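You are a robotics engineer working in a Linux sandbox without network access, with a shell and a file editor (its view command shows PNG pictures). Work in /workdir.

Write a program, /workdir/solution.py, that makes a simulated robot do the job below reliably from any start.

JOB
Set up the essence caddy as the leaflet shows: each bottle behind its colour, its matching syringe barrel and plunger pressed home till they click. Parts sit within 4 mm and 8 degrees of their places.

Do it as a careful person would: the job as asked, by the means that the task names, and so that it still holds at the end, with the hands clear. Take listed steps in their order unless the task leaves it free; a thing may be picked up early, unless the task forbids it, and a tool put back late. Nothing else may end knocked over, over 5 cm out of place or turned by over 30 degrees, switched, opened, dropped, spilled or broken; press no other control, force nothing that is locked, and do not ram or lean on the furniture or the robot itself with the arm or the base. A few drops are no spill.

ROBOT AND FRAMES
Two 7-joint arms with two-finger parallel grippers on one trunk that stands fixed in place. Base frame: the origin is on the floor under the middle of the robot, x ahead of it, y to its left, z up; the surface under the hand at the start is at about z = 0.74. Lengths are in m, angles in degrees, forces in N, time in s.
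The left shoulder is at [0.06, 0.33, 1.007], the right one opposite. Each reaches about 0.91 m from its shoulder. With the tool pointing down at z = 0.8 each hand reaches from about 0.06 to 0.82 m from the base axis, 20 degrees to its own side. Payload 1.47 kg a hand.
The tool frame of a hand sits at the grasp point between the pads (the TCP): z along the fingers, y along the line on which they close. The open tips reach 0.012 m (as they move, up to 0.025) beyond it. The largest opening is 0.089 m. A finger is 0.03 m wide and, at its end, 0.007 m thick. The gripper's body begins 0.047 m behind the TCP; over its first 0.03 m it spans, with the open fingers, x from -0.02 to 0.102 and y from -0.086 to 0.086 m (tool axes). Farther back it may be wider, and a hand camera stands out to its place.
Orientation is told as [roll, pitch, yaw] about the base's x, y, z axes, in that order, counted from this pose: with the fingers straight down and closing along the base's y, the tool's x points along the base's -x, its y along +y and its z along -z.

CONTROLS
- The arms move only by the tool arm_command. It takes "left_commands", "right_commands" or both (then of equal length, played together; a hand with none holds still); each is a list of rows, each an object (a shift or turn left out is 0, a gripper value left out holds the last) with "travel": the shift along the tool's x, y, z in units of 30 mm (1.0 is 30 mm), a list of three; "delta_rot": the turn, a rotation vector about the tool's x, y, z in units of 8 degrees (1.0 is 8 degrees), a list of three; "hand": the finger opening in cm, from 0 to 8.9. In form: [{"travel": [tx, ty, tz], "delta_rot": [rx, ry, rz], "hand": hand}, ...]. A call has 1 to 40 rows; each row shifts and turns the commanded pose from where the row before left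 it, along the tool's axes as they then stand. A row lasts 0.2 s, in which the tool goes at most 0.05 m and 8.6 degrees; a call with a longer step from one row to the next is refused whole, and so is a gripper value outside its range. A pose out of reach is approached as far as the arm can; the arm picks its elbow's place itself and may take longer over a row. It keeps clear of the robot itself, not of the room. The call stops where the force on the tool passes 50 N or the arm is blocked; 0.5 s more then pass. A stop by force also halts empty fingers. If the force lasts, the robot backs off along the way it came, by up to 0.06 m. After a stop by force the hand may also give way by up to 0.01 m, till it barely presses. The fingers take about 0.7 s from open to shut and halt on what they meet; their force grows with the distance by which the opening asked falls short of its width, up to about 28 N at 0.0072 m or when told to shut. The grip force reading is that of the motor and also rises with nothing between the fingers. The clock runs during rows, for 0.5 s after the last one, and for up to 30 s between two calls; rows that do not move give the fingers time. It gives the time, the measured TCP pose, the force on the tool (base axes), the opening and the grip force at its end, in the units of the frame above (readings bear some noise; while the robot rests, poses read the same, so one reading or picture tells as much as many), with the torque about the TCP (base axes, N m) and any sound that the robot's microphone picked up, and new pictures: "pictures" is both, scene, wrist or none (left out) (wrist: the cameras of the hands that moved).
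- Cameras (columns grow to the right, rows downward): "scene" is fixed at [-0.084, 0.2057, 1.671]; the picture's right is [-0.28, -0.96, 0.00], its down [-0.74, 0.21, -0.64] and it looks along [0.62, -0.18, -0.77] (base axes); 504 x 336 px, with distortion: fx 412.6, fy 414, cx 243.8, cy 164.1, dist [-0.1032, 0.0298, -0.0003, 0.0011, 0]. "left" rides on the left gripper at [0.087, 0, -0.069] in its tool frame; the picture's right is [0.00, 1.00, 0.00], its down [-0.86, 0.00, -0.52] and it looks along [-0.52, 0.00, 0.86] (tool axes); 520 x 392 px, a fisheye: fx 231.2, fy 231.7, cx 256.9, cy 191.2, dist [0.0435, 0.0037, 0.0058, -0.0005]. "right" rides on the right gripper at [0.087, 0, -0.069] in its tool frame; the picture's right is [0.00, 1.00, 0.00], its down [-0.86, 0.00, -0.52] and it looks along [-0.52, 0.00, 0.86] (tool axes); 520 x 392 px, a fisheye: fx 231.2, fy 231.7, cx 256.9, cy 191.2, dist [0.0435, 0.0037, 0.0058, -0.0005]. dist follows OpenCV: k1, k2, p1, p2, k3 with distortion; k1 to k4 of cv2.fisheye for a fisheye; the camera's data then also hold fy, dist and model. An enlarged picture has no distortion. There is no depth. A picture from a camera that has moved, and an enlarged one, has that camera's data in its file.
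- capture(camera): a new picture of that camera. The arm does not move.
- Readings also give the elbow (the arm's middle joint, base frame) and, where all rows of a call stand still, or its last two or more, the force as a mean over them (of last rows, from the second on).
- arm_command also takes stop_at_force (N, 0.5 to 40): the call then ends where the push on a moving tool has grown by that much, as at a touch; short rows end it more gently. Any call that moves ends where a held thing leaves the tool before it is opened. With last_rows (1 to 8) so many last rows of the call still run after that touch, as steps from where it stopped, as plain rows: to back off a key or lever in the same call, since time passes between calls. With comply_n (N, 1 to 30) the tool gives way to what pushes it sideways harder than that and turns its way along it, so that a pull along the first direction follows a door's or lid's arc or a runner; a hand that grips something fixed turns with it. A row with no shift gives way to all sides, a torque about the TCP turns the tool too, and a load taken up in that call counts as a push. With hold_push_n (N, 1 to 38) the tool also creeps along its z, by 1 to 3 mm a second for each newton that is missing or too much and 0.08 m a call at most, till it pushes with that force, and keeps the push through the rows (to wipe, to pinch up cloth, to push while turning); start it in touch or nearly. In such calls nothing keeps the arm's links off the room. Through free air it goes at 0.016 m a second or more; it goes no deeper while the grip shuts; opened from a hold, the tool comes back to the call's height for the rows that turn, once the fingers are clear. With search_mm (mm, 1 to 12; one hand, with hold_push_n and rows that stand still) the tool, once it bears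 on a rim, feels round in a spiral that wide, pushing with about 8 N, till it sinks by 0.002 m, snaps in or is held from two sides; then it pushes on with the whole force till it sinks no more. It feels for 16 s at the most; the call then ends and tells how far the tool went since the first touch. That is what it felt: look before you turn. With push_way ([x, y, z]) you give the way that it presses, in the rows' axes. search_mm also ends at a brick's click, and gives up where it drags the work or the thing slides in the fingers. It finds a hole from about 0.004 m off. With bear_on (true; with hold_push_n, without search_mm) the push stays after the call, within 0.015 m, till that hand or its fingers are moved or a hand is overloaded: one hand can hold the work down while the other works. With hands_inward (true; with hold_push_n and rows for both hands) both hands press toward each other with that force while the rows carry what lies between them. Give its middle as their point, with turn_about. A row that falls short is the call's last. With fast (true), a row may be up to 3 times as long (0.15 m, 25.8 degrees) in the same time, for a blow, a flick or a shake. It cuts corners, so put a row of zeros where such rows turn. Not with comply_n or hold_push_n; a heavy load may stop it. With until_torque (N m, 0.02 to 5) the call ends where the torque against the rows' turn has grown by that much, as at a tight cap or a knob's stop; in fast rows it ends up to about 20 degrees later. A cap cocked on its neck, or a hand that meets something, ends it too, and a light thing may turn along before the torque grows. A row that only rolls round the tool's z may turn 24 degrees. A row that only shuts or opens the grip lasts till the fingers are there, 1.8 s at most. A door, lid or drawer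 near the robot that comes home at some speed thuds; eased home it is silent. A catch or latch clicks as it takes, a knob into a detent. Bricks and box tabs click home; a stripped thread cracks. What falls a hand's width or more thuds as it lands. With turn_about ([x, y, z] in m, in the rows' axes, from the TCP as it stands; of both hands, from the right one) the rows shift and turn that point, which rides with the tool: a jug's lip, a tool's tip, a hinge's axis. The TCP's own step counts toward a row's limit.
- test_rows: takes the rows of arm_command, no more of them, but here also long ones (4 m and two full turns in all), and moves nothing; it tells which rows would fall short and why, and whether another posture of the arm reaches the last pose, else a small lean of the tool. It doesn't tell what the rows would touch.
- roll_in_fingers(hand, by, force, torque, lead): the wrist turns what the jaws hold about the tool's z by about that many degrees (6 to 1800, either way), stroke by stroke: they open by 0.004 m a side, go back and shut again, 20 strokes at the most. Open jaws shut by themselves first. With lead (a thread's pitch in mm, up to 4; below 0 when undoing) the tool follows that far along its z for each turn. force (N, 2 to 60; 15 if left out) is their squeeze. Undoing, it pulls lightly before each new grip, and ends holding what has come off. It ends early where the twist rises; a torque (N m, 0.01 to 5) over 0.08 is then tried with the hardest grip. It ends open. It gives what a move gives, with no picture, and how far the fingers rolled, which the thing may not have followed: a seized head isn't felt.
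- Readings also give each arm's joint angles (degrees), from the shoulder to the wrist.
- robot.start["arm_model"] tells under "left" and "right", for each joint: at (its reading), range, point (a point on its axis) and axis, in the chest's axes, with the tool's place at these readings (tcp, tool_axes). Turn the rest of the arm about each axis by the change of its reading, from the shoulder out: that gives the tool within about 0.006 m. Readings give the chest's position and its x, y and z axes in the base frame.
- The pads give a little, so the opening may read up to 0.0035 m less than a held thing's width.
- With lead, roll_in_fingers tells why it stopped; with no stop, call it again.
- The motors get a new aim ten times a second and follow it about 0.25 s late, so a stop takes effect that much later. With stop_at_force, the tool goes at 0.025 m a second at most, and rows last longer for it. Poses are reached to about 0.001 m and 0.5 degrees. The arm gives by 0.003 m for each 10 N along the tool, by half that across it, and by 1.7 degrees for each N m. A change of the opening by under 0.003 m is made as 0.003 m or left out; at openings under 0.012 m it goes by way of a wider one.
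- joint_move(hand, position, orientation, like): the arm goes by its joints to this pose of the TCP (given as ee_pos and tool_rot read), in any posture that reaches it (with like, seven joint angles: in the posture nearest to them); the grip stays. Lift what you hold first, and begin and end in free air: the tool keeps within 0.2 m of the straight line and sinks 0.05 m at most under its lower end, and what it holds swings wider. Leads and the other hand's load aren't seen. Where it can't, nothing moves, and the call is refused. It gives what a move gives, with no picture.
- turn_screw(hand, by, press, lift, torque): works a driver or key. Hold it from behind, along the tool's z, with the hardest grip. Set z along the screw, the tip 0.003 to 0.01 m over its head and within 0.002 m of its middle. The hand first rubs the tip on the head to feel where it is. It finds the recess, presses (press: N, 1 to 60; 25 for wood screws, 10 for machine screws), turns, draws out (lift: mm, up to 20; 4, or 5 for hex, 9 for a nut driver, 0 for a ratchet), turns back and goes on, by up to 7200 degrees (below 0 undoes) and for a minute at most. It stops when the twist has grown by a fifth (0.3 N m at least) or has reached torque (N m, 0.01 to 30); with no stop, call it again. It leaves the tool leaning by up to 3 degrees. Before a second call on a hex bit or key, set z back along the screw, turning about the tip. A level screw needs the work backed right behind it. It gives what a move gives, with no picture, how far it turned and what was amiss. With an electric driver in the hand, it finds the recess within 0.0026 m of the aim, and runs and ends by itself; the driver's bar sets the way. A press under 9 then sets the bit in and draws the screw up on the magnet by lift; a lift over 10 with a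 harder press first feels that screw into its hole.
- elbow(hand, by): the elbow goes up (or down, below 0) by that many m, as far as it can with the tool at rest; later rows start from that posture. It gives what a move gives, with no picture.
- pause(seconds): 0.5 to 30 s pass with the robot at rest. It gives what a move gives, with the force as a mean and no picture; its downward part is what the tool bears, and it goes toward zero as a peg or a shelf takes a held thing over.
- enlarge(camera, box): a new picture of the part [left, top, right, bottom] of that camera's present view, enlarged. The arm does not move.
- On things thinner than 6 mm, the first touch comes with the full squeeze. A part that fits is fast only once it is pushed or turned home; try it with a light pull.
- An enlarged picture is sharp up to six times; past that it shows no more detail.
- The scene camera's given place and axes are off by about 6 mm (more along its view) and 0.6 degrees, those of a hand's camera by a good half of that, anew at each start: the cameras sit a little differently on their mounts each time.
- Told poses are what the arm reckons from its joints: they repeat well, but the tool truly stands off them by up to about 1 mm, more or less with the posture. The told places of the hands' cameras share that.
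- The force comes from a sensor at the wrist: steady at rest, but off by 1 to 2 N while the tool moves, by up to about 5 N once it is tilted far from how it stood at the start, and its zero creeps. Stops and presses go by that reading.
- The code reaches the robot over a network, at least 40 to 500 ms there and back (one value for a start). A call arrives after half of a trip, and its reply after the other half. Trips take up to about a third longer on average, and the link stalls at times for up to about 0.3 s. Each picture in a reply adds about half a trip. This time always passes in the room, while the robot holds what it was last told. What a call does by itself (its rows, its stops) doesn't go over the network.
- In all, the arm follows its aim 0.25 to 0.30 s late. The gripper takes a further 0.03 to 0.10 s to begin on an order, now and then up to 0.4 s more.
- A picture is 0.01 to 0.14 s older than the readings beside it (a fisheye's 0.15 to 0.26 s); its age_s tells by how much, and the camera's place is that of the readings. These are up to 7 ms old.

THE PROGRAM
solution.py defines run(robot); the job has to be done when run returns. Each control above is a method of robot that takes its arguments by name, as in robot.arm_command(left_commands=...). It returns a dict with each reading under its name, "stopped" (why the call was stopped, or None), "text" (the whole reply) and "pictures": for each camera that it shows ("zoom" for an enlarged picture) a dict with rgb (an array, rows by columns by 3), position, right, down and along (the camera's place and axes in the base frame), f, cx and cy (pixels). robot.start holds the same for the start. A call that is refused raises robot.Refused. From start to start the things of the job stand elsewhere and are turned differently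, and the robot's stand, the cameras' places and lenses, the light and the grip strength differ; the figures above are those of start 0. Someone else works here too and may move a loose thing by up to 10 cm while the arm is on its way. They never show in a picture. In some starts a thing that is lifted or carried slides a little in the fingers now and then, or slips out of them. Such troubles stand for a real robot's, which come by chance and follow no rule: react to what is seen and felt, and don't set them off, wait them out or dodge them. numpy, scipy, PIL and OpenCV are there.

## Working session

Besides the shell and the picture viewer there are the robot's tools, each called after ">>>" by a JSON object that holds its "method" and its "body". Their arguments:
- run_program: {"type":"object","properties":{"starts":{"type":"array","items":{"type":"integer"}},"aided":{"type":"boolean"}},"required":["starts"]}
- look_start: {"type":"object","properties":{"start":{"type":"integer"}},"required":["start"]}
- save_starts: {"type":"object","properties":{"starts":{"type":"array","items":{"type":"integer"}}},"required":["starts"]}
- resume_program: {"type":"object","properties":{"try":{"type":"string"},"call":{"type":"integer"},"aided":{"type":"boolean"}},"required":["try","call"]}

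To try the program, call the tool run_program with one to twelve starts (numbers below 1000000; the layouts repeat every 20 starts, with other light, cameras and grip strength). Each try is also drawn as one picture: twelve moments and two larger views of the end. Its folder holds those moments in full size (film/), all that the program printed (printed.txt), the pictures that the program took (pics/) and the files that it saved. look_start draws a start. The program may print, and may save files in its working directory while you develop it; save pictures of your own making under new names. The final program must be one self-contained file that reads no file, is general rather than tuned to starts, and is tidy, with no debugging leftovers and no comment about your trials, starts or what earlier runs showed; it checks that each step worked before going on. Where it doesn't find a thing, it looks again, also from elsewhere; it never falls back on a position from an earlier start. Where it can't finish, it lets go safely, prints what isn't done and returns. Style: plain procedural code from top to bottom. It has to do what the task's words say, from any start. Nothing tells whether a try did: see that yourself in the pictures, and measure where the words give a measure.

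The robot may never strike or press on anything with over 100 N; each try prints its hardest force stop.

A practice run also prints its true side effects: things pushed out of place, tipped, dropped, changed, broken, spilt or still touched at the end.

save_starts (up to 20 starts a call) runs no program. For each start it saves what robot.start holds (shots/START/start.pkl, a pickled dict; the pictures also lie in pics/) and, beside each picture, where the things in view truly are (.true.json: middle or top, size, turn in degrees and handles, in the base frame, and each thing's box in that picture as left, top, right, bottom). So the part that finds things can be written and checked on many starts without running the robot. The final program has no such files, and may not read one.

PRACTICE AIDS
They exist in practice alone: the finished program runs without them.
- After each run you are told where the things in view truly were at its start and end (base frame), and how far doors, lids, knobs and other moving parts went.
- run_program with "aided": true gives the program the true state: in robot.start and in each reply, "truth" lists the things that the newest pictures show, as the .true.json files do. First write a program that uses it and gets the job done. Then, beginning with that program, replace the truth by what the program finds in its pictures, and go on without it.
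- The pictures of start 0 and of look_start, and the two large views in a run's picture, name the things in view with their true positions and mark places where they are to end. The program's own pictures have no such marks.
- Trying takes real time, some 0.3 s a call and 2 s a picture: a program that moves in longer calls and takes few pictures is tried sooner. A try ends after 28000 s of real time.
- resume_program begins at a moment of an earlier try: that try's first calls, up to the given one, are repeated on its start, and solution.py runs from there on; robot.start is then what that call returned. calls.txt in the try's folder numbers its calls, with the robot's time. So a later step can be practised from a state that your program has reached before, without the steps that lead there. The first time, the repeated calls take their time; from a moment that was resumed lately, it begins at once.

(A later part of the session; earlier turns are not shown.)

```bash
cd /workdir; sed -n 1,420p solution.py
```

```text
"""Sets up the essence caddy: bottles into their wells, then the barrels, then the plungers."""
from contextlib import suppress
from itertools import permutations

import cv2
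import numpy as np
from scipy.optimize import least_squares
from scipy.sparse.csgraph import dijkstra
from scipy.spatial.transform import Rotation

# ---- The kit (m). A part is (kind, colour); where it is, is told by the middle of its top and its axis.
UP = np.array([0.0, 0.0, 1.0])
TABLE = 0.74
COLOURS = ("orange", "blue", "red")
BOTTLES = [("bottle", colour) for colour in COLOURS]
SYRINGE_PARTS = [(kind, colour) for kind in ("barrel", "plunger") for colour in COLOURS]
PARTS = BOTTLES + SYRINGE_PARTS
CADDY_TOP = TABLE + 0.030
CADDY_HALF = (0.1135, 0.0445)
BLOCK_TOP = TABLE + 0.040
BLOCK_HALF = (0.067, 0.047)
LABEL_HALF = (0.0277, 0.0092)
LABEL_Y, WELL_Y, WELL_RADIUS = -0.030, 0.011, 0.0226
SLOT_X = {"red": -0.072, "blue": 0.0, "orange": 0.072}
BODY_RADIUS = 0.0225
TOP_RADIUS = {"bottle": {"red": 0.0135, "blue": 0.0135, "orange": 0.0135},
              "barrel": {"red": 0.012, "blue": 0.0135, "orange": 0.0159},
              "plunger": {"red": 0.009, "blue": 0.0105, "orange": 0.0129}}
LENGTH = {"bottle": {"red": 0.088, "blue": 0.088, "orange": 0.088},
          "barrel": {"red": 0.072, "blue": 0.088, "orange": 0.100},
          "plunger": {"red": 0.078, "blue": 0.094, "orange": 0.106}}
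BORE = {"red": 0.006, "blue": 0.0075, "orange": 0.0099}
STORED_FOOT = {"bottle": TABLE, "barrel": TABLE + 0.006, "plunger": TABLE + 0.006}
HOME_FOOT = {"bottle": TABLE + 0.008, "barrel": TABLE + 0.086, "plunger": TABLE + 0.099}

# ---- The robot. A hand's angles are (heading, lean, tilt) in degrees; at 0, 0, 0 the fingers
# point down with the camera on the far side, and a tilt swings the fingers away from the robot.
SIDE = {"left": 1, "right": -1}
HAND_FOR = {"bottle": "left", "barrel": "right", "plunger": "right"}
CAMERA_AT = np.array([0.087, 0.0, -0.0695])
CAMERA_AXES = np.array([[0, 1, 0], [-0.8564, 0, -0.5163], [-0.5163, 0, 0.8564]]).T
FINGER_TIP = 0.025
WIDE_OPEN = 0.089
HIGH = 1.08
USUAL_POSTURE = [0, 0, 0, 130, 0, 45, 0]
# From where a hand looks over the table: (x, y toward its own side, tilt).
LOOKOUTS = [(0.44, 0.06, 15), (0.46, 0.06, 40), (0.34, 0.0, 5), (0.45, -0.1, 20), (0.42, 0.25, 25), (0.5, -0.05, 45)]
# A hold is the point of a part between the pads: (depth under the part's top, distance beyond the TCP).
PLAIN_HOLD = {"bottle": (0.038, 0.004), "barrel": (0.0, 0.004), "plunger": (0.0, 0.004)}
BEST_TILT = {"bottle": 0, "barrel": 15, "plunger": 15}
# Where to feel for a mouth, in steps ahead of and beside the hand.
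PROBES = sorted(((ahead, aside, 0) for ahead in range(-3, 4) for aside in (-1, 0, 1)),
                key=lambda probe: np.hypot(probe[0], 2.5 * probe[1]))[:17]

# ---- What the program has learnt so far:
# reply: the last readings            heading: each hand's heading, counted on past a half turn
# opening: the opening last asked     clicked: whether a click was heard
# white, lens, mount: for each hand's camera its white, its lens and how it sits on its mount
# caddy, block: their (x, y, yaw)     parts: the (top, axis) of each part whose place is known
# seen: where each part was last      placed: the parts that are home       tried: the holds tried
known = {}


def ramp(x, low, high):
    return np.clip((x - low) / (high - low), 0, 1)


def unit(v):
    return v / (np.linalg.norm(v, axis=-1, keepdims=True) + 1e-12)


def turn(yaw):
    return Rotation.from_euler("z", yaw).as_matrix()


def size(part):
    """The radius of a part's top, and its length."""
    kind, colour = part
    return TOP_RADIUS[kind][colour], LENGTH[kind][colour]


def girth(part):
    return 2 * (BODY_RADIUS if part[0] == "bottle" else size(part)[0])


def stretches(part):
    """A part's outline from its top down: (map, the map's step at the outline, from depth, to depth, radius)."""
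    (kind, colour), (radius, length), bore = part, size(part), BORE[part[1]]
    if kind == "bottle":
        return [("light", 0.6, 0, 0.016, radius), (colour, 0.8, 0.035, 0.062, BODY_RADIUS),
                ("plain", 0.6, 0.062, length, BODY_RADIUS)]
    if kind == "barrel":
        return [(colour, 0.8, 0, 0.0025, radius), (colour, 0.8, 0.0025, 0.025, bore + 0.001),
                ("light", 0.5, 0.025, length - 0.009, bore + 0.001)]
    return [(colour, 0.8, 0, 0.0025, radius), (colour, 0.8, 0.0025, length - 0.008, bore - 0.0015),
            ("light", -0.5, length - 0.008, length, bore - 0.0005)]


def width_at(part, hold):
    """How wide a part is where it is held."""
    return 2 * stretches(part)[1 if hold[0] else 0][-1]


def opening_for(part, hold):
    return width_at(part, hold) + (0.014 if hold == PLAIN_HOLD[part[0]] else 0.010)


def upright(axis):
    return axis[2] > 0.999


def part_under(part):
    """The part that this one goes into."""
    return {"barrel": "bottle", "plunger": "barrel"}.get(part[0]), part[1]


def gap_to(points, part, top, axis):
    """How far points are outside a part."""
    along = (points - top) @ axis
    aside = np.linalg.norm(points - top - along[:, None] * axis, axis=1) - girth(part) / 2
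    return np.max([aside, along, -along - size(part)[1]], axis=0)


def circle(count):
    angles = np.arange(count) * 2 * np.pi / count
    return np.c_[np.cos(angles), np.sin(angles), np.zeros(count)]


def caddy_point(x, y, z):
    caddy = known["caddy"]
    return turn(caddy[2]) @ [x, y, z] + [*caddy[:2], 0]


def caddy_corners():
    return [caddy_point(x * CADDY_HALF[0], y * CADDY_HALF[1], CADDY_TOP) for x in (-1, 1) for y in (-1, 1)]


def caddy_ways():
    """The level directions along the caddy to the robot's left, and across it toward the leaflet."""
    across = turn(known["caddy"][2])[:, 1]
    away = across * np.sign(across[:2] @ known["caddy"][:2])
    return np.cross(UP, away), away


def home_top(part):
    """Where a part's top is once it is home."""
    return caddy_point(SLOT_X[part[1]], WELL_Y, HOME_FOOT[part[0]] + size(part)[1])


# ---------------------------------------------------------------- moving

def tool_axes(angles):
    """The tool's axes, as columns, for a hand's angles."""
    heading, lean, tilt = angles
    return Rotation.from_euler("ZXY", [heading, lean, -tilt], degrees=True).as_matrix() * [1, -1, -1]


def tool_pose(hand):
    reply = known["reply"]
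    axes = Rotation.from_euler("xyz", reply[hand + "_tool_rot"], degrees=True).as_matrix() * [-1, 1, -1]
    return np.array(reply[hand + "_ee_pos"]), axes


def angles_of(axes, heading_near):
    heading, lean, tilt = Rotation.from_matrix(axes * [1, -1, -1]).as_euler("ZXY", degrees=True)
    return np.array([heading_near + (heading - heading_near + 180) % 360 - 180, lean, -tilt])


def hand_angles(hand):
    known["heading"][hand] = (angles := angles_of(tool_pose(hand)[1], known["heading"][hand]))[0]
    return angles


def play(robot, hand, rows, touch=None):
    """Plays rows on one arm, with `touch` (N) only till it meets something; tells whether all of them ran."""
    options = {"stop_at_force": touch} if touch else {}
    for first in range(0, len(rows), 40):
        reply = known["reply"] = robot.arm_command(**{hand + "_commands": rows[first:first + 40]}, **options)
        known["clicked"] |= "snap" in str(reply.get("heard"))
        if reply["stopped"]:
            return False
    return True


def go(robot, hand, place, angles, within=0.0007, touch=None):
    """Moves straight, feeling its way if the hand lies oddly, and corrects what is left; tells whether it arrived."""
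    if any(abs(lean) > 5 or not -5 < tilt < 65 for _, lean, tilt in (hand_angles(hand), angles)):
        touch = touch or 15
    for _ in range(3):
        here, axes = tool_pose(hand)
        start = hand_angles(hand)
        way, swing = place - here, np.array(angles) - start
        if np.linalg.norm(way) < within and np.abs(swing).max() < 700 * within:
            return True
        count = int(max(np.linalg.norm(way) / (0.01 if touch else 0.04), np.abs(swing).sum() / 8, 1)) + 1
        rows = []
        for i in range(1, count + 1):
            after = tool_axes(start + swing * i / count)
            rows.append({"travel": (axes.T @ way / count / 0.03).tolist(),
                         "delta_rot": (Rotation.from_matrix(axes.T @ after).as_rotvec(degrees=True) / 8).tolist()})
            axes = after
        done = play(robot, hand, rows + [{}], touch)
        known["heading"][hand] = angles[0] if done else start[0] + swing[0] / 2
        if not done:
            return False
    return np.linalg.norm(place - tool_pose(hand)[0]) < within + 0.002


def slide(robot, hand, legs, touch=None):
    """Shifts the hand by (way, step) legs from where it was last sent; tells whether it went all the way."""
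    axes = tool_pose(hand)[1]
    rows = []
    for way, step in legs:
        count = int(np.linalg.norm(way) / step) + 1
        rows += [{"travel": (axes.T @ way / count / 0.03).tolist()}] * count
    return play(robot, hand, rows + [{}], touch)


def set_fingers(robot, hand, opening):
    known["opening"] = max(opening, 0)
    play(robot, hand, [{"hand": 100 * known["opening"]}, {}])


def safe_level(start, end, hang):
    """The height at which the hand, with so much hanging under it, clears all that stands along the way."""
    way = (end - start)[:2]
    level = TABLE + 0.115
    for top, _ in known["parts"].values():
        along = np.clip((top - start)[:2] @ way / (way @ way + 1e-9), 0, 1)
        if np.linalg.norm((top - start)[:2] - along * way) < 0.11:
            level = max(level, top[2])
    return level + hang + 0.015


def travel(robot, hand, place, angles, hang=0.03):
    """Up, across and, feeling its way, down."""
    here, axes = tool_pose(hand)
    lowest = min((hand_outline(WIDE_OPEN) @ turned[2]).min() for turned in (axes, tool_axes(angles)))
    level = safe_level(here, place, max(hang, -lowest))
    if here[2] < level - 0.005 and not go(robot, hand, np.r_[here[:2], level], hand_angles(hand), 0.01):
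        return False
    if place[2] < level - 0.005:
        return go(robot, hand, np.r_[place[:2], level], angles, 0.01) and go(robot, hand, place, angles, 0.004, touch=8)
    return go(robot, hand, place, angles, 0.004)


def park(robot):
    """Takes both hands aside, opens them and gives the arms their usual posture, away from the joints' limits."""
    for hand, side in SIDE.items():
        place = np.array([0.26, 0.48 * side, HIGH])
        travel(robot, hand, place, (0, 0, 0))
        set_fingers(robot, hand, WIDE_OPEN)
        with suppress(robot.Refused):
            known["reply"] = robot.joint_move(hand=hand, position=place.tolist(), orientation=[0, 0, 180],
                                              like=USUAL_POSTURE)
            known["heading"][hand] = 0


def way_round(start, end, others):
    """The cost and the corners of a level way for a bottle, round the others and over the table; or (1, None)."""
    left, away = caddy_ways()
    posts = others + [caddy_point(0, 0, 0) + x * left + 0.12 * away for x in np.linspace(-0.2, 0.2, 9)]
    nodes = np.vstack([start, end] + [post + 0.073 * circle(12) for post in posts])[:, :2]
    legs = nodes[None] - nodes[:, None]
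    table = np.array([start, *others, *caddy_corners()])[:, :2] @ circle(24)[:, :2].T
    outside = ramp((nodes @ circle(24)[:, :2].T - table.max(axis=0)).max(axis=1), 0.02, 0.04)
    costs = np.linalg.norm(legs, axis=-1) + 0.005 + 0.3 * (outside + outside[:, None])
    for post in posts:
        offsets = post[:2] - nodes[:, None]
        along = np.clip((offsets * legs).sum(axis=-1) / ((legs ** 2).sum(axis=-1) + 1e-12), 0, 1)
        room = min(0.068, np.linalg.norm(offsets[:2], axis=-1).min() - 0.003)
        costs[np.linalg.norm(offsets - along[..., None] * legs, axis=-1) < room] = 0
    total, following = dijkstra(costs, indices=1, return_predecessors=True)
    if total[0] > 1:
        return 1, None
    corners = [following[0]]
    while corners[-1] != 1:
        corners.append(following[corners[-1]])
    return total[0], nodes[corners]


def cost_of_order(bottles):
    """What the ways to the wells cost in all, when the bottles go in that order."""
    tops, total = dict(known["seen"]), 0
    for part in bottles:
        total += way_round(tops.pop(part), home_top(part), list(tops.values()))[0]
        tops[part] = home_top(part)
    return total


# ---------------------------------------------------------------- choosing how to hold the hand

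def shoulder(hand):
    return np.array([0.06, 0.33 * SIDE[hand], 1.007])


def bearing(hand, place):
    way = place[:2] - shoulder(hand)[:2]
    return np.degrees(np.arctan2(way[1], way[0]))


def reach_slack(hand, place, axes):
    """How far the wrist stays from being stretched out or folded up, and the hand from where the other one parks."""
    flange = place - 0.247 * axes[:, 2] - shoulder(hand)
    wrist = flange - 0.076 * unit(flange - (flange @ axes[:, 2]) * axes[:, 2])
    stretch = np.linalg.norm(wrist)
    return min(0.645 - stretch, stretch - 0.18, np.linalg.norm(wrist[:2]) - 0.14, 0.3 + SIDE[hand] * place[1])


def hand_outline(opening):
    """Points on the outside of the fingers, knuckles, camera, body and wrist, in the tool frame."""
    fingers = [(x, side * (opening / 2 + out), z) for x in (-0.015, 0, 0.015) for side in (-1, 1)
               for out, z in ((0.007, 0.025), (0.014, 0.008), (0.026, -0.02), (0.036, -0.035), (0.045, -0.05))]
    camera = [(x, y, -0.047) for x in np.linspace(-0.02, 0.102, 7) for y in (-0.035, -0.018, 0, 0.018, 0.035)]
    body = [(-0.045, y, z) for y in (-0.03, 0, 0.03) for z in (-0.08, -0.11, -0.14)]
    wrist = [(-0.055, y, z) for y in (-0.04, 0, 0.04) for z in (-0.18, -0.22, -0.26)]
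    return np.array(fingers + camera + body + wrist)


def crowding(place, axes, opening, ignored):
    """A cost that grows as the hand comes near things; 100 or more where it would touch one."""
    points = place + hand_outline(opening) @ axes.T
    offsets = points - caddy_point(0, 0, TABLE)
    on_caddy = np.abs(offsets @ turn(known["caddy"][2]))
    on_block = np.abs((points - [*known["block"][:2], TABLE]) @ turn(known["block"][2]))
    gaps = [offsets[:, 2], (on_caddy - [*CADDY_HALF, CADDY_TOP - TABLE]).max(axis=1),
            (on_block - [*BLOCK_HALF, BLOCK_TOP - TABLE]).max(axis=1)]
    gaps += [gap_to(points, part, *pose) for part, pose in known["parts"].items() if part not in ignored]
    gaps = np.min(gaps, axis=1)
    leaflet = np.maximum(0.075 + 0.7 * offsets[:, 2] - offsets @ caddy_ways()[1], on_caddy[:, 0] - 0.26).min()
    near, touching = np.maximum(0.016 - gaps, 0) / 0.005, np.maximum(0.0025 - gaps, 0) / 0.0025
    return (near ** 2 + 100 * touching).sum() + 4 * ramp(-leaflet, -0.055, -0.005) + 60 * ramp(-leaflet, 0, 0.12)


def grip_place(top, axis, hold, axes):
    """Where the hand stands, turned like that, to hold a part."""
    return top - hold[0] * axis - hold[1] * axes[:, 2]


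def under_camera(top, axes, height):
    """Where the hand stands, at that height, when its camera is right above a place."""
    back = max((axes @ CAMERA_AT) @ (out := unit(axes[:, 0] * [1, 1, 0])), 0.04)
    return np.r_[(top - back * out)[:2], height]


def best_angles(part, top, axis, hold, tilt, opening, high, ignored):
    """The cheapest (cost, hand angles) for holding a part at a place, with that tilt against the part's axis."""
    hand, options = HAND_FOR[part[0]], [(np.inf, ())]
    ahead, leaning = bearing(hand, top), Rotation.align_vectors([axis], [UP])[0].as_matrix()
    for spin in np.degrees(np.arctan2(axis[1], axis[0])) + np.arange(0, 360, 10):
        axes = leaning @ tool_axes((spin, 0, tilt))
        if abs(axes[2, 1]) > 0.55:
            continue
        angles = angles_of(axes, ahead)
        if abs(angles[0] - ahead) > (135 if upright(axis) else 150) or not -45 < angles[2] < 95:
            continue
        place = grip_place(top, axis, hold, axes)
        spots = [place, np.r_[place[:2], high]] + ([under_camera(top, axes, high)] if upright(axis) else [])
        slack = min(reach_slack(hand, spot, axes) for spot in spots)
        awkward = (((angles - [ahead, 0, BEST_TILT[part[0]]]) / [60, 10, 14]) ** 2).sum()
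        strain = (max(0.04 - slack, 0) / 0.015) ** 2 + 100 * (slack < 0)
        options.append((awkward + strain + crowding(place, axes, opening, ignored), tuple(angles)))
    return min(options)


def best_put(part, hold, tilt, high):
    """The cheapest (cost, hand angles) for holding a part at its home."""
    goal, slot = home_top(part), [other for other in known["parts"] if other[1] == part[1]]
    ignored = [other for other in slot if other == part or other in known["placed"]]
    return best_angles(part, goal, UP, hold, tilt, girth(part) + 0.014, max(high, goal[2] + 0.07), ignored)


def other_holds(part, axis):
    """The (hold, tilt) pairs for a part that is hard to get at; its top clears the palm, its flange the pads."""
    radius, length = size(part)
    depths = [0.0] * (part[0] != "bottle") + list(np.arange(0.032, length - 0.035, 0.011))
    pairs = []
    for tilt in range(0, 61, 10) if upright(axis) else range(-40, 91, 10):
        sin, cos = abs(np.sin(np.radians(tilt))), np.cos(np.radians(tilt))
        pairs += [((depth, out), tilt) for depth in depths for out in (0.004, 0.012, 0.016, 0.019, 0.022)
                  if depth * cos + radius * sin - out < 0.042
                  and (depth == 0 or part[0] == "bottle" or depth * sin - radius * cos > 0.018)]
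    return pairs


def choose_hold(part):
    """The cheapest (cost, hold, hand angles for taking a part, and for putting it in); a repeat costs more."""
    top, axis = known["parts"][part]
    high = safe_level(top, home_top(part), size(part)[1] - PLAIN_HOLD[part[0]][0])
    plain = [(PLAIN_HOLD[part[0]], tilt) for tilt in range(0, 61, 5) if upright(axis)]
    options = []
    for holds in (plain, other_holds(part, axis)):
        for hold, tilt in holds:
            take_cost, take_angles = best_angles(part, top, axis, hold, tilt, opening_for(part, hold), high, [part])
            put_cost, put_angles = best_put(part, hold, tilt, high)
            unsure = (hold[1] / 0.004) ** 2 + 40 * (hold[0] == 0 and not upright(axis))
            repeated = 10 * known["tried"].count((part, hold, tilt))
            options.append((take_cost + put_cost + unsure + repeated, hold, tilt, take_angles, put_angles))
        if options and min(options)[0] < 100:
            break
    cost, hold, tilt, take_angles, put_angles = min(options)
    known["tried"].append((part, hold, tilt))
    return cost, hold, np.array(take_angles), np.array(put_angles)


# ---------------------------------------------------------------- pictures

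def colour_maps(rgb, white):
    """For each pixel: how red, blue, orange and colourless it is (0 to 1), and its log brightness."""
    rgb = cv2.GaussianBlur(rgb.astype(np.float32), (0, 0), 0.7) * (white.mean() / white).astype(np.float32)
    log = np.log(rgb + 5)
    u, v = log[..., 0] - log[..., 1], log[..., 2] - log[..., 1]
    return {"red": ramp(u - np.abs(v - 0.04), 0.2, 0.6),
            "blue": ramp(np.minimum(-u, v), 0.08, 0.32),
            "orange": ramp(u, 0.27, 0.47) * ramp(-v / np.maximum(u, 0.1), 0.35, 0.65),
            "plain": 1 - ramp(np.hypot(u, v), 0.10, 0.24),
            "light": np.log(rgb.min(axis=2) + 10)}


def seat_camera(view, mount):
```

```bash
cd /workdir; for s in 1002 1004 1007 1008; do echo == $s; ls runs/033_start$s/film; tail -8 runs/033_start$s/calls.txt; cat runs/033_start$s/printed.txt; done; python3 -c "
from PIL import Image
import glob
ims=[]
for s in (1002,1004,1007):
    fs=sorted(glob.glob(f'runs/033_start{s}/film/*.png'))
    for f in fs[-2:]:
        im=Image.open(f); print(f,im.size)
"
```

```text
== 1002
00_0s.png
01_28s.png
02_69s.png
03_97s.png
04_124s.png
05_159s.png
06_228s.png
07_284s.png
08_354s.png
09_440s.png
10_604s.png
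11_685s.png
422 673.7 s arm_command
423 675.3 s arm_command
424 676.3 s arm_command
425 677.1 s joint_move
426 678.4 s arm_command
427 682.4 s arm_command
428 684.0 s arm_command
429 684.9 s joint_move
The caddy is set up.
== 1004
00_0s.png
01_28s.png
02_66s.png
03_91s.png
04_118s.png
05_168s.png
06_213s.png
07_294s.png
08_365s.png
09_454s.png
10_624s.png
11_686s.png
444 674.2 s arm_command
445 676.2 s arm_command
446 677.9 s arm_command
447 678.9 s arm_command
448 679.7 s joint_move
449 683.1 s arm_command
450 684.7 s arm_command
451 685.5 s joint_move
The caddy is set up.
== 1007
00_0s.png
01_39s.png
02_60s.png
03_100s.png
04_149s.png
05_189s.png
06_268s.png
07_333s.png
08_464s.png
09_637s.png
10_707s.png
11_813s.png
446 800.7 s arm_command
447 802.5 s arm_command
448 803.7 s arm_command
449 804.7 s joint_move
450 806.1 s arm_command
451 810.0 s arm_command
452 811.8 s arm_command
453 812.8 s joint_move
The caddy is set up.
== 1008
00_0s.png
01_40s.png
02_65s.png
03_98s.png
04_144s.png
05_203s.png
06_251s.png
07_353s.png
08_484s.png
09_631s.png
10_700s.png
11_816s.png
528 804.5 s arm_command
529 806.2 s arm_command
530 807.2 s arm_command
531 808.0 s joint_move
532 809.2 s arm_command
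533 813.6 s arm_command
534 815.2 s arm_command
535 816.0 s joint_move
The caddy is set up.
runs/033_start1002/film/10_604s.png (640, 400)
runs/033_start1002/film/11_685s.png (640, 400)
runs/033_start1004/film/10_624s.png (640, 400)
runs/033_start1004/film/11_686s.png (640, 400)
runs/033_start1007/film/10_707s.png (640, 400)
runs/033_start1007/film/11_813s.png (640, 400)
```

```bash
cd /workdir; sed -n 420,800p solution.py
```

```text
def seat_camera(view, mount):
    """Places the view's camera from its tool pose and the mount's error (shift, turn)."""
    place, axes = view["tool"]
    view["at"] = place + axes @ (CAMERA_AT + mount[:3])
    view["axes"] = axes @ CAMERA_AXES @ Rotation.from_rotvec(mount[3:]).as_matrix()


def make_view(hand, picture):
    """A picture's colour maps, with its lens and the place of its camera."""
    view = {"tool": tool_pose(hand), "fisheye": picture.get("dist"), "middle": (picture["cx"], picture["cy"]),
            "focal": (picture["f"], picture.get("fy", picture["f"])),
            "maps": colour_maps(picture["rgb"], known["white"][hand])}
    seat_camera(view, known["mount"][hand])
    return view


def project(view, points):
    """The pixels at which points in the room show."""
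    q = (points - view["at"]) @ view["axes"]
    if view["fisheye"] is None:
        scale = 1 / np.maximum(q[..., 2], 1e-6)
    else:
        off = np.maximum(np.hypot(q[..., 0], q[..., 1]), 1e-9)
        angle = np.minimum(np.arctan2(off, q[..., 2]), 1.5)
        scale = angle * (1 + sum(k * angle ** (2 * i + 2) for i, k in enumerate(view["fisheye"]))) / off
    return q[..., :2] * scale[..., None] * view["focal"] + view["middle"]


def look(robot, hand):
    return make_view(hand, robot.capture(camera=hand)["pictures"][hand])


def look_closely(robot, hand, points, margin):
    """An enlarged picture of some points and so much round them."""
    lens = known["lens"][hand]
    lens["tool"] = tool_pose(hand)
    seat_camera(lens, known["mount"][hand])
    pixels = project(lens, np.array(points))
    rim = lens["focal"][0] * margin / np.linalg.norm(np.array(points) - lens["at"], axis=1, keepdims=True)
    low, high = (pixels - rim).min(axis=0), (pixels + rim).max(axis=0)
    rows, columns = lens["maps"]["light"].shape
    half = np.clip((high - low).max() / 2, 30, rows / 2 - 1)
    middle = np.clip((low + high) / 2, half, np.array([columns, rows]) - 1 - half)
    box = [int(v) for v in (*(middle - half), *(middle + half))]
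    return make_view(hand, robot.enlarge(camera=hand, box=box)["pictures"]["zoom"])


def sample(view, name, points):
    """A map's values at rows of points in the room; nan outside the picture."""
    pixels = np.clip(project(view, points), -1e4, 1e4).astype(np.float32)
    return cv2.remap(view["maps"][name], pixels[..., 0], pixels[..., 1], cv2.INTER_LINEAR, borderValue=np.nan)


# ---------------------------------------------------------------- spotting things

def plane_grid(middle, half, step):
    xs, ys = (np.arange(-h, h + step / 2, step) for h in half)
    return np.stack(np.meshgrid(xs, ys, [0.0], indexing="ij"), axis=-1)[:, :, 0] + middle


def flatten(view, name, grid):
    return np.nan_to_num(sample(view, name, grid))


def ring_mean(image, inner, outer, step):
    """For each cell, the mean over a ring round it."""
    cells = int(outer / step) + 1
    radius = np.hypot(*np.mgrid[-cells:cells + 1, -cells:cells + 1]) * step
    kernel = ((radius >= inner) & (radius <= outer)).astype(np.float32)
    return cv2.filter2D(image, -1, kernel / kernel.sum())


def top_score(view, part, grid, step):
    """How much each place of a level grid looks like the top of that part."""
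    (kind, colour), radius = part, size(part)[0]
    if kind == "bottle":
        light = flatten(view, "light", grid)
        hole = ramp(ring_mean(light, 0.007, 0.011, step) - ring_mean(light, 0, 0.003, step), 0, 1.0)
        plain = flatten(view, "plain", grid)
        white = ring_mean(plain * ramp(light, 4.0, 4.5), 0.007, 0.013, step)
        return np.sqrt(hole) * white ** 2 * ring_mean(plain, 0, 0.007, step)
    tint = flatten(view, colour, grid)
    alone = 1 - ring_mean(tint, radius + 0.002, radius + 0.005, step)
    if kind == "barrel":
        hollow = 1 - ring_mean(tint, 0, BORE[colour] - 0.002, step)
        return ring_mean(tint, BORE[colour] + 0.001, radius - 0.001, step) ** 2 * alone * hollow
    return ring_mean(tint, 0, radius - 0.001, step) ** 2 * ring_mean(tint, 0, 0.004, step) * alone ** 2


def band_score(views, caps, colour, grid):
    """How much of that colour shows where a bottle's band would be, in the views that see its side."""
    total, weights = 0, 0.05
    for view, cap in zip(views, caps):
        sight = unit(view["at"] - grid) * [1, 1, 0]
        toward = unit(sight)
        across = np.cross(UP, toward)
        middle = grid - 0.05 * UP
        band = np.mean([flatten(view, colour, middle + BODY_RADIUS * (np.cos(a) * toward + np.sin(a) * across))
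                        for a in (-0.7, 0, 0.7)], axis=0)
        paper = np.minimum(*[flatten(view, "plain", middle + side * across) for side in (-0.033, 0.033)])
        weight = cv2.dilate(cap, np.ones((3, 3))) * ramp(np.linalg.norm(sight, axis=-1), 0.15, 0.5)
        total, weights = total + weight * band * (1 - 0.9 * paper), weights + weight
    return total / weights


def agree(scores):
    """What one view alone shows counts a little, what a second confirms counts in full."""
    ranked = np.sort([cv2.dilate(s.astype(np.float32), np.ones((3, 3))) for s in scores], axis=0)
    return np.sqrt(ranked[-1] * (0.15 * ranked[-1] + 0.85 * ranked[-2])) + 0.05 * np.mean(scores, axis=0)


def spot_standing(views, part, middle):
    """The likeliest tops of a part, if it stands on the table or in the block."""
    step = 0.002
    grid = plane_grid([*middle[:2], STORED_FOOT[part[0]] + size(part)[1]], (0.36, 0.36), step)
    tops = [top_score(view, part, grid, step).clip(0) for view in views]
    offsets = grid - caddy_point(0, 0, 0)
    beside_caddy = (np.abs(offsets @ turn(known["caddy"][2]))[..., :2] > CADDY_HALF).any(axis=-1)
    score = agree(tops) * beside_caddy * (offsets @ caddy_ways()[1] < 0.22)
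    if part[0] == "bottle":
        score = score * np.sqrt(band_score(views, tops, part[1], grid))
    found = []
    while len(found) < 3 and score.max() > 0.15:
        found.append(grid[np.unravel_index(score.argmax(), score.shape)])
        score[np.linalg.norm(grid - found[-1], axis=-1) < 0.025] = 0
    return found


def outline_score(views, part, tops, axes, blur):
    """For rows of tops and axes: how well the part's outline, lying so, shows in the views (0 to 1)."""
    ring = circle(10) @ turn(np.pi / 10).T
    cos, sin = np.r_[ring[:, 0], [-1, 1] * 5][:, None], np.r_[ring[:, 1], [0] * 10][:, None]
    share = np.r_[ring[:, 1] < 0, np.repeat(np.linspace(0.1, 0.9, 5), 2)][:, None]
    score, tops, axes = 1, tops[:, None], axes[:, None]
    for name, step, first, last, radius in stretches(part):
        depths, gain = first + share * (last - first), 0
        painted = (sin != 0) & (depths > 0.02) & (depths < size(part)[1] - 0.01)
        for view in views:
            sight = unit(view["at"] - tops + (first + last) / 2 * axes)
            facing, across = (sight * axes).sum(axis=-1, keepdims=True), unit(np.cross(axes, sight))
            flip = np.where(painted, -np.sign(facing * sin), 1)
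            radial = radius * (cos * across - flip * np.sign(facing) * sin * np.cross(across, axes))
            points = tops - depths * axes + radial
            normals = blur * unit(flip * cos * (np.abs(facing) + 0.01) * across + sin * np.cross(sight, across))
            drop = np.nan_to_num(sample(view, name, points - normals) - sample(view, name, points + normals)) / step
            past_top = np.linalg.norm(radial + depths * (sight / facing.clip(1e-3) - axes), axis=-1)
            hidden = (past_top < size(part)[0] - 0.001) & (first > 0)
            gain = gain + np.where(hidden, 0.3, drop.clip(-0.3, 1)).mean(axis=1) / len(views)
        score = score * (0.15 + gain.clip(0)) / 1.15
    return score ** (1 / 3)


def guess_poses(views, part, middle, reach, ruled_out, random):
    """Many random (tops, axes) for a part, laid through the places where the views agree on its colour."""
    grid = np.vstack([plane_grid([*middle[:2], height], (reach, reach), reach / 75)
                      for height in np.arange(TABLE + 0.006, TABLE + 0.22, 0.005)])
    seeds = grid.reshape(-1, 3)
    weights = sum(flatten(view, part[1], grid) for view in views).ravel().astype(float) ** 8 + 1e-9
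    for other, (top, axis) in ruled_out:
        weights[gap_to(seeds, other, top, axis) < 0.004] = 0
    _, _, first, last, _ = stretches(part)[1]
    axes = unit(random.normal(size=(30000, 3)) * [1, 1, 0.5] + np.outer(random.random(30000) < 0.2, 4 * UP))
    through = random.choice(seeds, len(axes), p=weights / weights.sum())
    return through + random.uniform(first, last, (len(axes), 1)) * axes, axes


def spot_fallen(views, part, middle, reach, ruled_out, blurs):
    """The likeliest (score, top, axis) of a part that may lie, lean or stand; guesses improve by random steps."""
    random = np.random.default_rng(len(ruled_out))
    tops, axes = guess_poses(views, part, middle, reach, ruled_out, random)
    best = np.argsort(-outline_score(views, part, tops, axes, blurs[0]))[:300]
    for blur in blurs:
        shape = (2, len(best), 3000 // len(best))
        shift, swing = random.normal(size=(*shape, 3)) * [1, 1, 2.5] * random.uniform(0, 1.2 * blur, (*shape, 1))
        shift[:, 0] = swing[:, 0] = 0
        tops = (tops[best, None] + shift).reshape(-1, 3)
        axes = unit(axes[best, None] + (shift - swing) / size(part)[1]).reshape(-1, 3)
        scores = outline_score(views, part, tops, axes, blur)
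        best = scores.reshape(shape[1:]).argmax(axis=1) + np.arange(shape[1]) * shape[2]
        best = best[np.argsort(-scores[best])[:int(0.8 * len(best)) + 1]]
    return scores[best[0]], tops[best[0]], axes[best[0]]


def settle(part, top, axis):
    """Sets a part that all but stands on a floor, or all but lies on the table, exactly so."""
    length = size(part)[1]
    ends = np.array([top, top - length * axis])
    if axis[2] > np.cos(np.radians(7)):
        floors = np.array([TABLE, STORED_FOOT[part[0]], HOME_FOOT["bottle"], CADDY_TOP, BLOCK_TOP, ends[1, 2] + 0.005])
        nearest = np.abs(floors - ends[1, 2]).argmin()
        return (top if nearest == len(floors) - 1 else np.r_[top[:2], floors[nearest] + length]), UP
    resting = TABLE + np.array([girth(part) / 2, stretches(part)[-1][-1]])
    if np.abs(ends[:, 2] - resting).max() < 0.006:
        ends[:, 2] = resting
    return ends[0], unit(ends[0] - ends[1])


def spot_caddy(view):
    """The caddy's likeliest (x, y, yaw), by its labels and wells, or None."""
    step = 0.004
    grid = plane_grid([0.55, 0.0, CADDY_TOP], (0.42, 0.5), step)
    flat = {name: cv2.blur(flatten(view, name, grid), (3, 3)) for name in view["maps"]}
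    best, caddy = 0.03, None
    for yaw in np.radians(np.arange(0, 360, 4)):
        def at(name, x, y):
            return np.roll(flat[name], -np.round(turn(yaw)[:2, :2] @ [x, y] / step).astype(int), axis=(0, 1))
        marble = (at("light", -0.036, WELL_Y) + at("light", 0.036, WELL_Y)) / 2
        score = at("plain", -0.036, WELL_Y) + at("plain", 0.036, WELL_Y)
        for colour, x in SLOT_X.items():
            score = score * (0.1 + sum(at(colour, x + dx, LABEL_Y) for dx in (-0.02, 0, 0.02)) / 3)
            if ("bottle", colour) not in known["placed"]:
                score = score * (0.3 + 0.7 * ramp(marble - at("light", x, WELL_Y), 0.3, 1.1))
        if score.max() > best:
            best, caddy = score.max(), np.r_[grid[np.unravel_index(score.argmax(), score.shape)][:2], yaw]
    return caddy


# ---------------------------------------------------------------- measuring things

def find_edges(view, name, sign, points, normals, reach):
    """Rays (camera axes) to where a map falls most steeply near the points, and which are clear edges."""
    steps = np.linspace(-reach, reach, 41)
    profile = sign * sample(view, name, points[:, None] + steps[:, None] * normals[:, None])
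    drop = np.nan_to_num(profile[:, :-4] - profile[:, 4:])
    peak = drop.max(axis=1)
    near = np.abs(np.arange(drop.shape[1]) - drop.argmax(axis=1)[:, None]) <= 4
    weight = np.maximum(drop - peak[:, None] / 2, 0) * near + 1e-9
    offset = weight @ steps[2:-2] / weight.sum(axis=1)
    return (points + offset[:, None] * normals - view["at"]) @ view["axes"], peak > 0.12


def meet_plane(view, rays, point, normal):
    """Where rays (camera axes) meet a plane."""
    rays = rays @ view["axes"].T
    return view["at"] + rays * (((point - view["at"]) @ normal) / (rays @ normal))[:, None]


def caddy_edges():
    """The edges on the caddy's top, in its own frame: (map, sign, points, normals)."""
    def rectangle(middle, half, counts):
        pairs = [(np.roll([side * half[axis], t * half[1 - axis]], axis) + middle, np.roll([side, 0], axis))
                 for axis in (0, 1) for side in (-1, 1) for t in np.linspace(-0.85, 0.85, counts[1 - axis])]
        return np.pad(np.array(pairs), ((0, 0), (0, 0), (0, 1))).transpose(1, 0, 2)
    edges = [("light", 1, *rectangle((0, 0), CADDY_HALF, (24, 12)))]
    for colour, x in SLOT_X.items():
        edges.append((colour, 1, *rectangle((x, LABEL_Y), LABEL_HALF, (10, 4))))
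        if ("bottle", colour) not in known["placed"]:
            edges.append(("light", -1, [x, WELL_Y, 0] + WELL_RADIUS * circle(24), circle(24)))
    return edges


def fit_caddy(views, caddy, mount, mount_doubt):
    """Fits the caddy's (x, y, yaw) and the camera's mount to the edges; also tells the share that fits."""
    values = np.r_[caddy, mount]
    edges = caddy_edges()
    for reach in (0.008, 0.004, 0.002):
        seen = []
        for view in views:
            seat_camera(view, values[3:])
            middle, axes = np.r_[values[:2], CADDY_TOP], turn(values[2])
            for name, sign, points, normals in edges:
                rays, clear = find_edges(view, name, sign, middle + points @ axes.T, normals @ axes.T, reach)
                seen.append((view, rays[clear], points[clear], normals[clear]))

        def misfit(v):
            middle, axes = np.r_[v[:2], CADDY_TOP], turn(v[2])
            for view in views:
                seat_camera(view, v[3:])
            gaps = [(((meet_plane(view, rays, middle, UP) - middle) @ axes - points) * normals).sum(axis=1)
                    for view, rays, points, normals in seen]
            return np.concatenate(gaps) / 0.0003

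        def softened(v):
            gaps, drift = misfit(v), (v[3:] - mount) / mount_doubt / [1, 1, 1, 2, 2, 2]
            return np.r_[np.sign(gaps) * np.sqrt(np.log1p(gaps ** 2)), drift]

        values = least_squares(softened, values, x_scale=1e-3, max_nfev=40).x
    share = (np.abs(misfit(values)) < 2.5).sum() / (len(views) * sum(len(edge[2]) for edge in edges))
    return values[:3], values[3:], share


def part_rings(part):
    """The round edges at a part's top: (map, sign, radius, depth on the camera's side, depth on the far side)."""
    kind, colour = part
    if kind == "bottle":
        return [("light", -1, 0.0032, 0.004, 0.004)]
    return [(colour, 1, size(part)[0], 0.002, 0.0)] + [(colour, -1, BORE[colour], 0.0, 0.002)] * (kind == "barrel")


def fit_top(view, part, top):
    """Fits an upright part's top to its round edges; also tells the share that fits."""
    outward = circle(72)
    for reach in (0.002, 0.001):
        rims, radii = [], []
        for name, sign, radius, near_depth, far_depth in part_rings(part):
            depths = np.where(outward @ (view["at"] - top) > radius, near_depth, far_depth)
            points = top - np.outer(depths, UP) + radius * outward
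            rays, clear = find_edges(view, name, sign, points, outward, reach)
            rims += list(meet_plane(view, rays, points, UP)[clear, :2])
            radii += [radius] * clear.sum()
        if len(radii) < 10:
            return top, 0

        def misfit(middle):
            return (np.linalg.norm(np.array(rims) - middle, axis=1) - radii) / 0.00025

        top = np.r_[least_squares(misfit, top[:2], loss="cauchy", x_scale=1e-3).x, top[2]]
    return top, (np.abs(misfit(top[:2])) < 2).sum() / len(outward) / len(part_rings(part))


def spot_top(view, part, guess, slack):
    """The likeliest top of an upright part within `slack` of a guess, roughly, and its score."""
    step = 0.0005
    grid = plane_grid(guess, [slack + size(part)[0] + 0.005] * 2, step)
    score = top_score(view, part, grid, step) * (np.linalg.norm(grid - guess, axis=-1) < slack)
    return grid[np.unravel_index(score.argmax(), score.shape)], score.max()


def shows_at(robot, hand, part, place, least_score):
    """Tells whether the top of an upright part shows at that place."""
    top, score = spot_top(look_closely(robot, hand, [place], 0.035), part, place, 0.015)
    return score > least_score and np.linalg.norm(top - place) < 0.005


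def measure_top(robot, hand, part, guess, slack=0.015):
    """The top of an upright part near a guess, from a close look straight down; None if it isn't there."""
    view = look_closely(robot, hand, [guess], slack + size(part)[0] + 0.006)
    top, score = spot_top(view, part, guess, slack)
    top, share = fit_top(view, part, top)
    return top if score + share > 1.2 else None


def measure_slide(robot, hand, part, grip):
    """How far the held bottle has slid down in the fingers, by the edges of its band; 0 if they don't show that."""
    place, axes = tool_pose(hand)
    top, axis = place + axes @ grip[0], axes @ grip[1]
    view = look_closely(robot, hand, [top, top - size(part)[1] * axis], 0.025)
    colour, _, first, last, radius = stretches(part)[1]
    across = unit(np.cross(view["at"] - top, axis))
    front = np.array([top + radius * (np.cos(a) * np.cross(axis, across) + np.sin(a) * across) for a in (-0.4, 0, 0.4)])
    slides = np.arange(-0.01, 0.035, 0.0005)

    def tint(depth):
        return flatten(view, colour, front[:, None] - (depth + slides)[:, None] * axis).mean(axis=0)

    score = sum(tint(first + d) - tint(first - d) + tint(last - d) - tint(last + d) for d in (0.001, 0.002, 0.004)) / 6
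    slid = slides[score.argmax()]
    return slid if score.max() > 0.6 and slid > 0.004 else 0


# ---------------------------------------------------------------- finding things

def view_from_above(robot, hand, place, height, off=0):
    """Brings the camera above a place, or as near as it gets, with the hand turned about `off` from the arm's line."""
    options = []
    for tilt in range(0, 51, 10):
        for swing in range(-120, 121, 15):
            angles = (bearing(hand, place) + swing, 0, tilt)
            axes = tool_axes(angles)
            for short in (0, -0.06, 0.06, 0.12, 0.2, 0.3):
                spot = under_camera(place - short * unit((place - shoulder(hand)) * [1, 1, 0]), axes, height)
                strain = max(0.04 - reach_slack(hand, spot, axes), 0) / 0.012
                cost = ((swing - off) / 30) ** 2 + ((tilt - 12) / 15) ** 2 + strain ** 2 + abs(short) / 0.005
                options.append((cost, angles, tuple(spot)))
    _, angles, spot = min(options)
    return travel(robot, hand, np.array(spot), angles)


def measure_caddy(robot, hand):
    """Brings the caddy's place up to date from a close look; tells whether it is there."""
    view, mount = look_closely(robot, hand, caddy_corners(), 0.015), known["mount"][hand]
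    caddy, _, share = fit_caddy([view], known["caddy"], mount, 1e-6 if mount.any() else 0.001)
    if share < 0.6 - 0.07 * min(len(known["placed"]), 3):
        return False
    known["caddy"] = caddy
    known["parts"].update({part: (home_top(part), UP) for part in known["placed"]})
    return True


def find_caddy(robot, hand):
    """Looks for the caddy from one place after another; tells whether it was found."""
```

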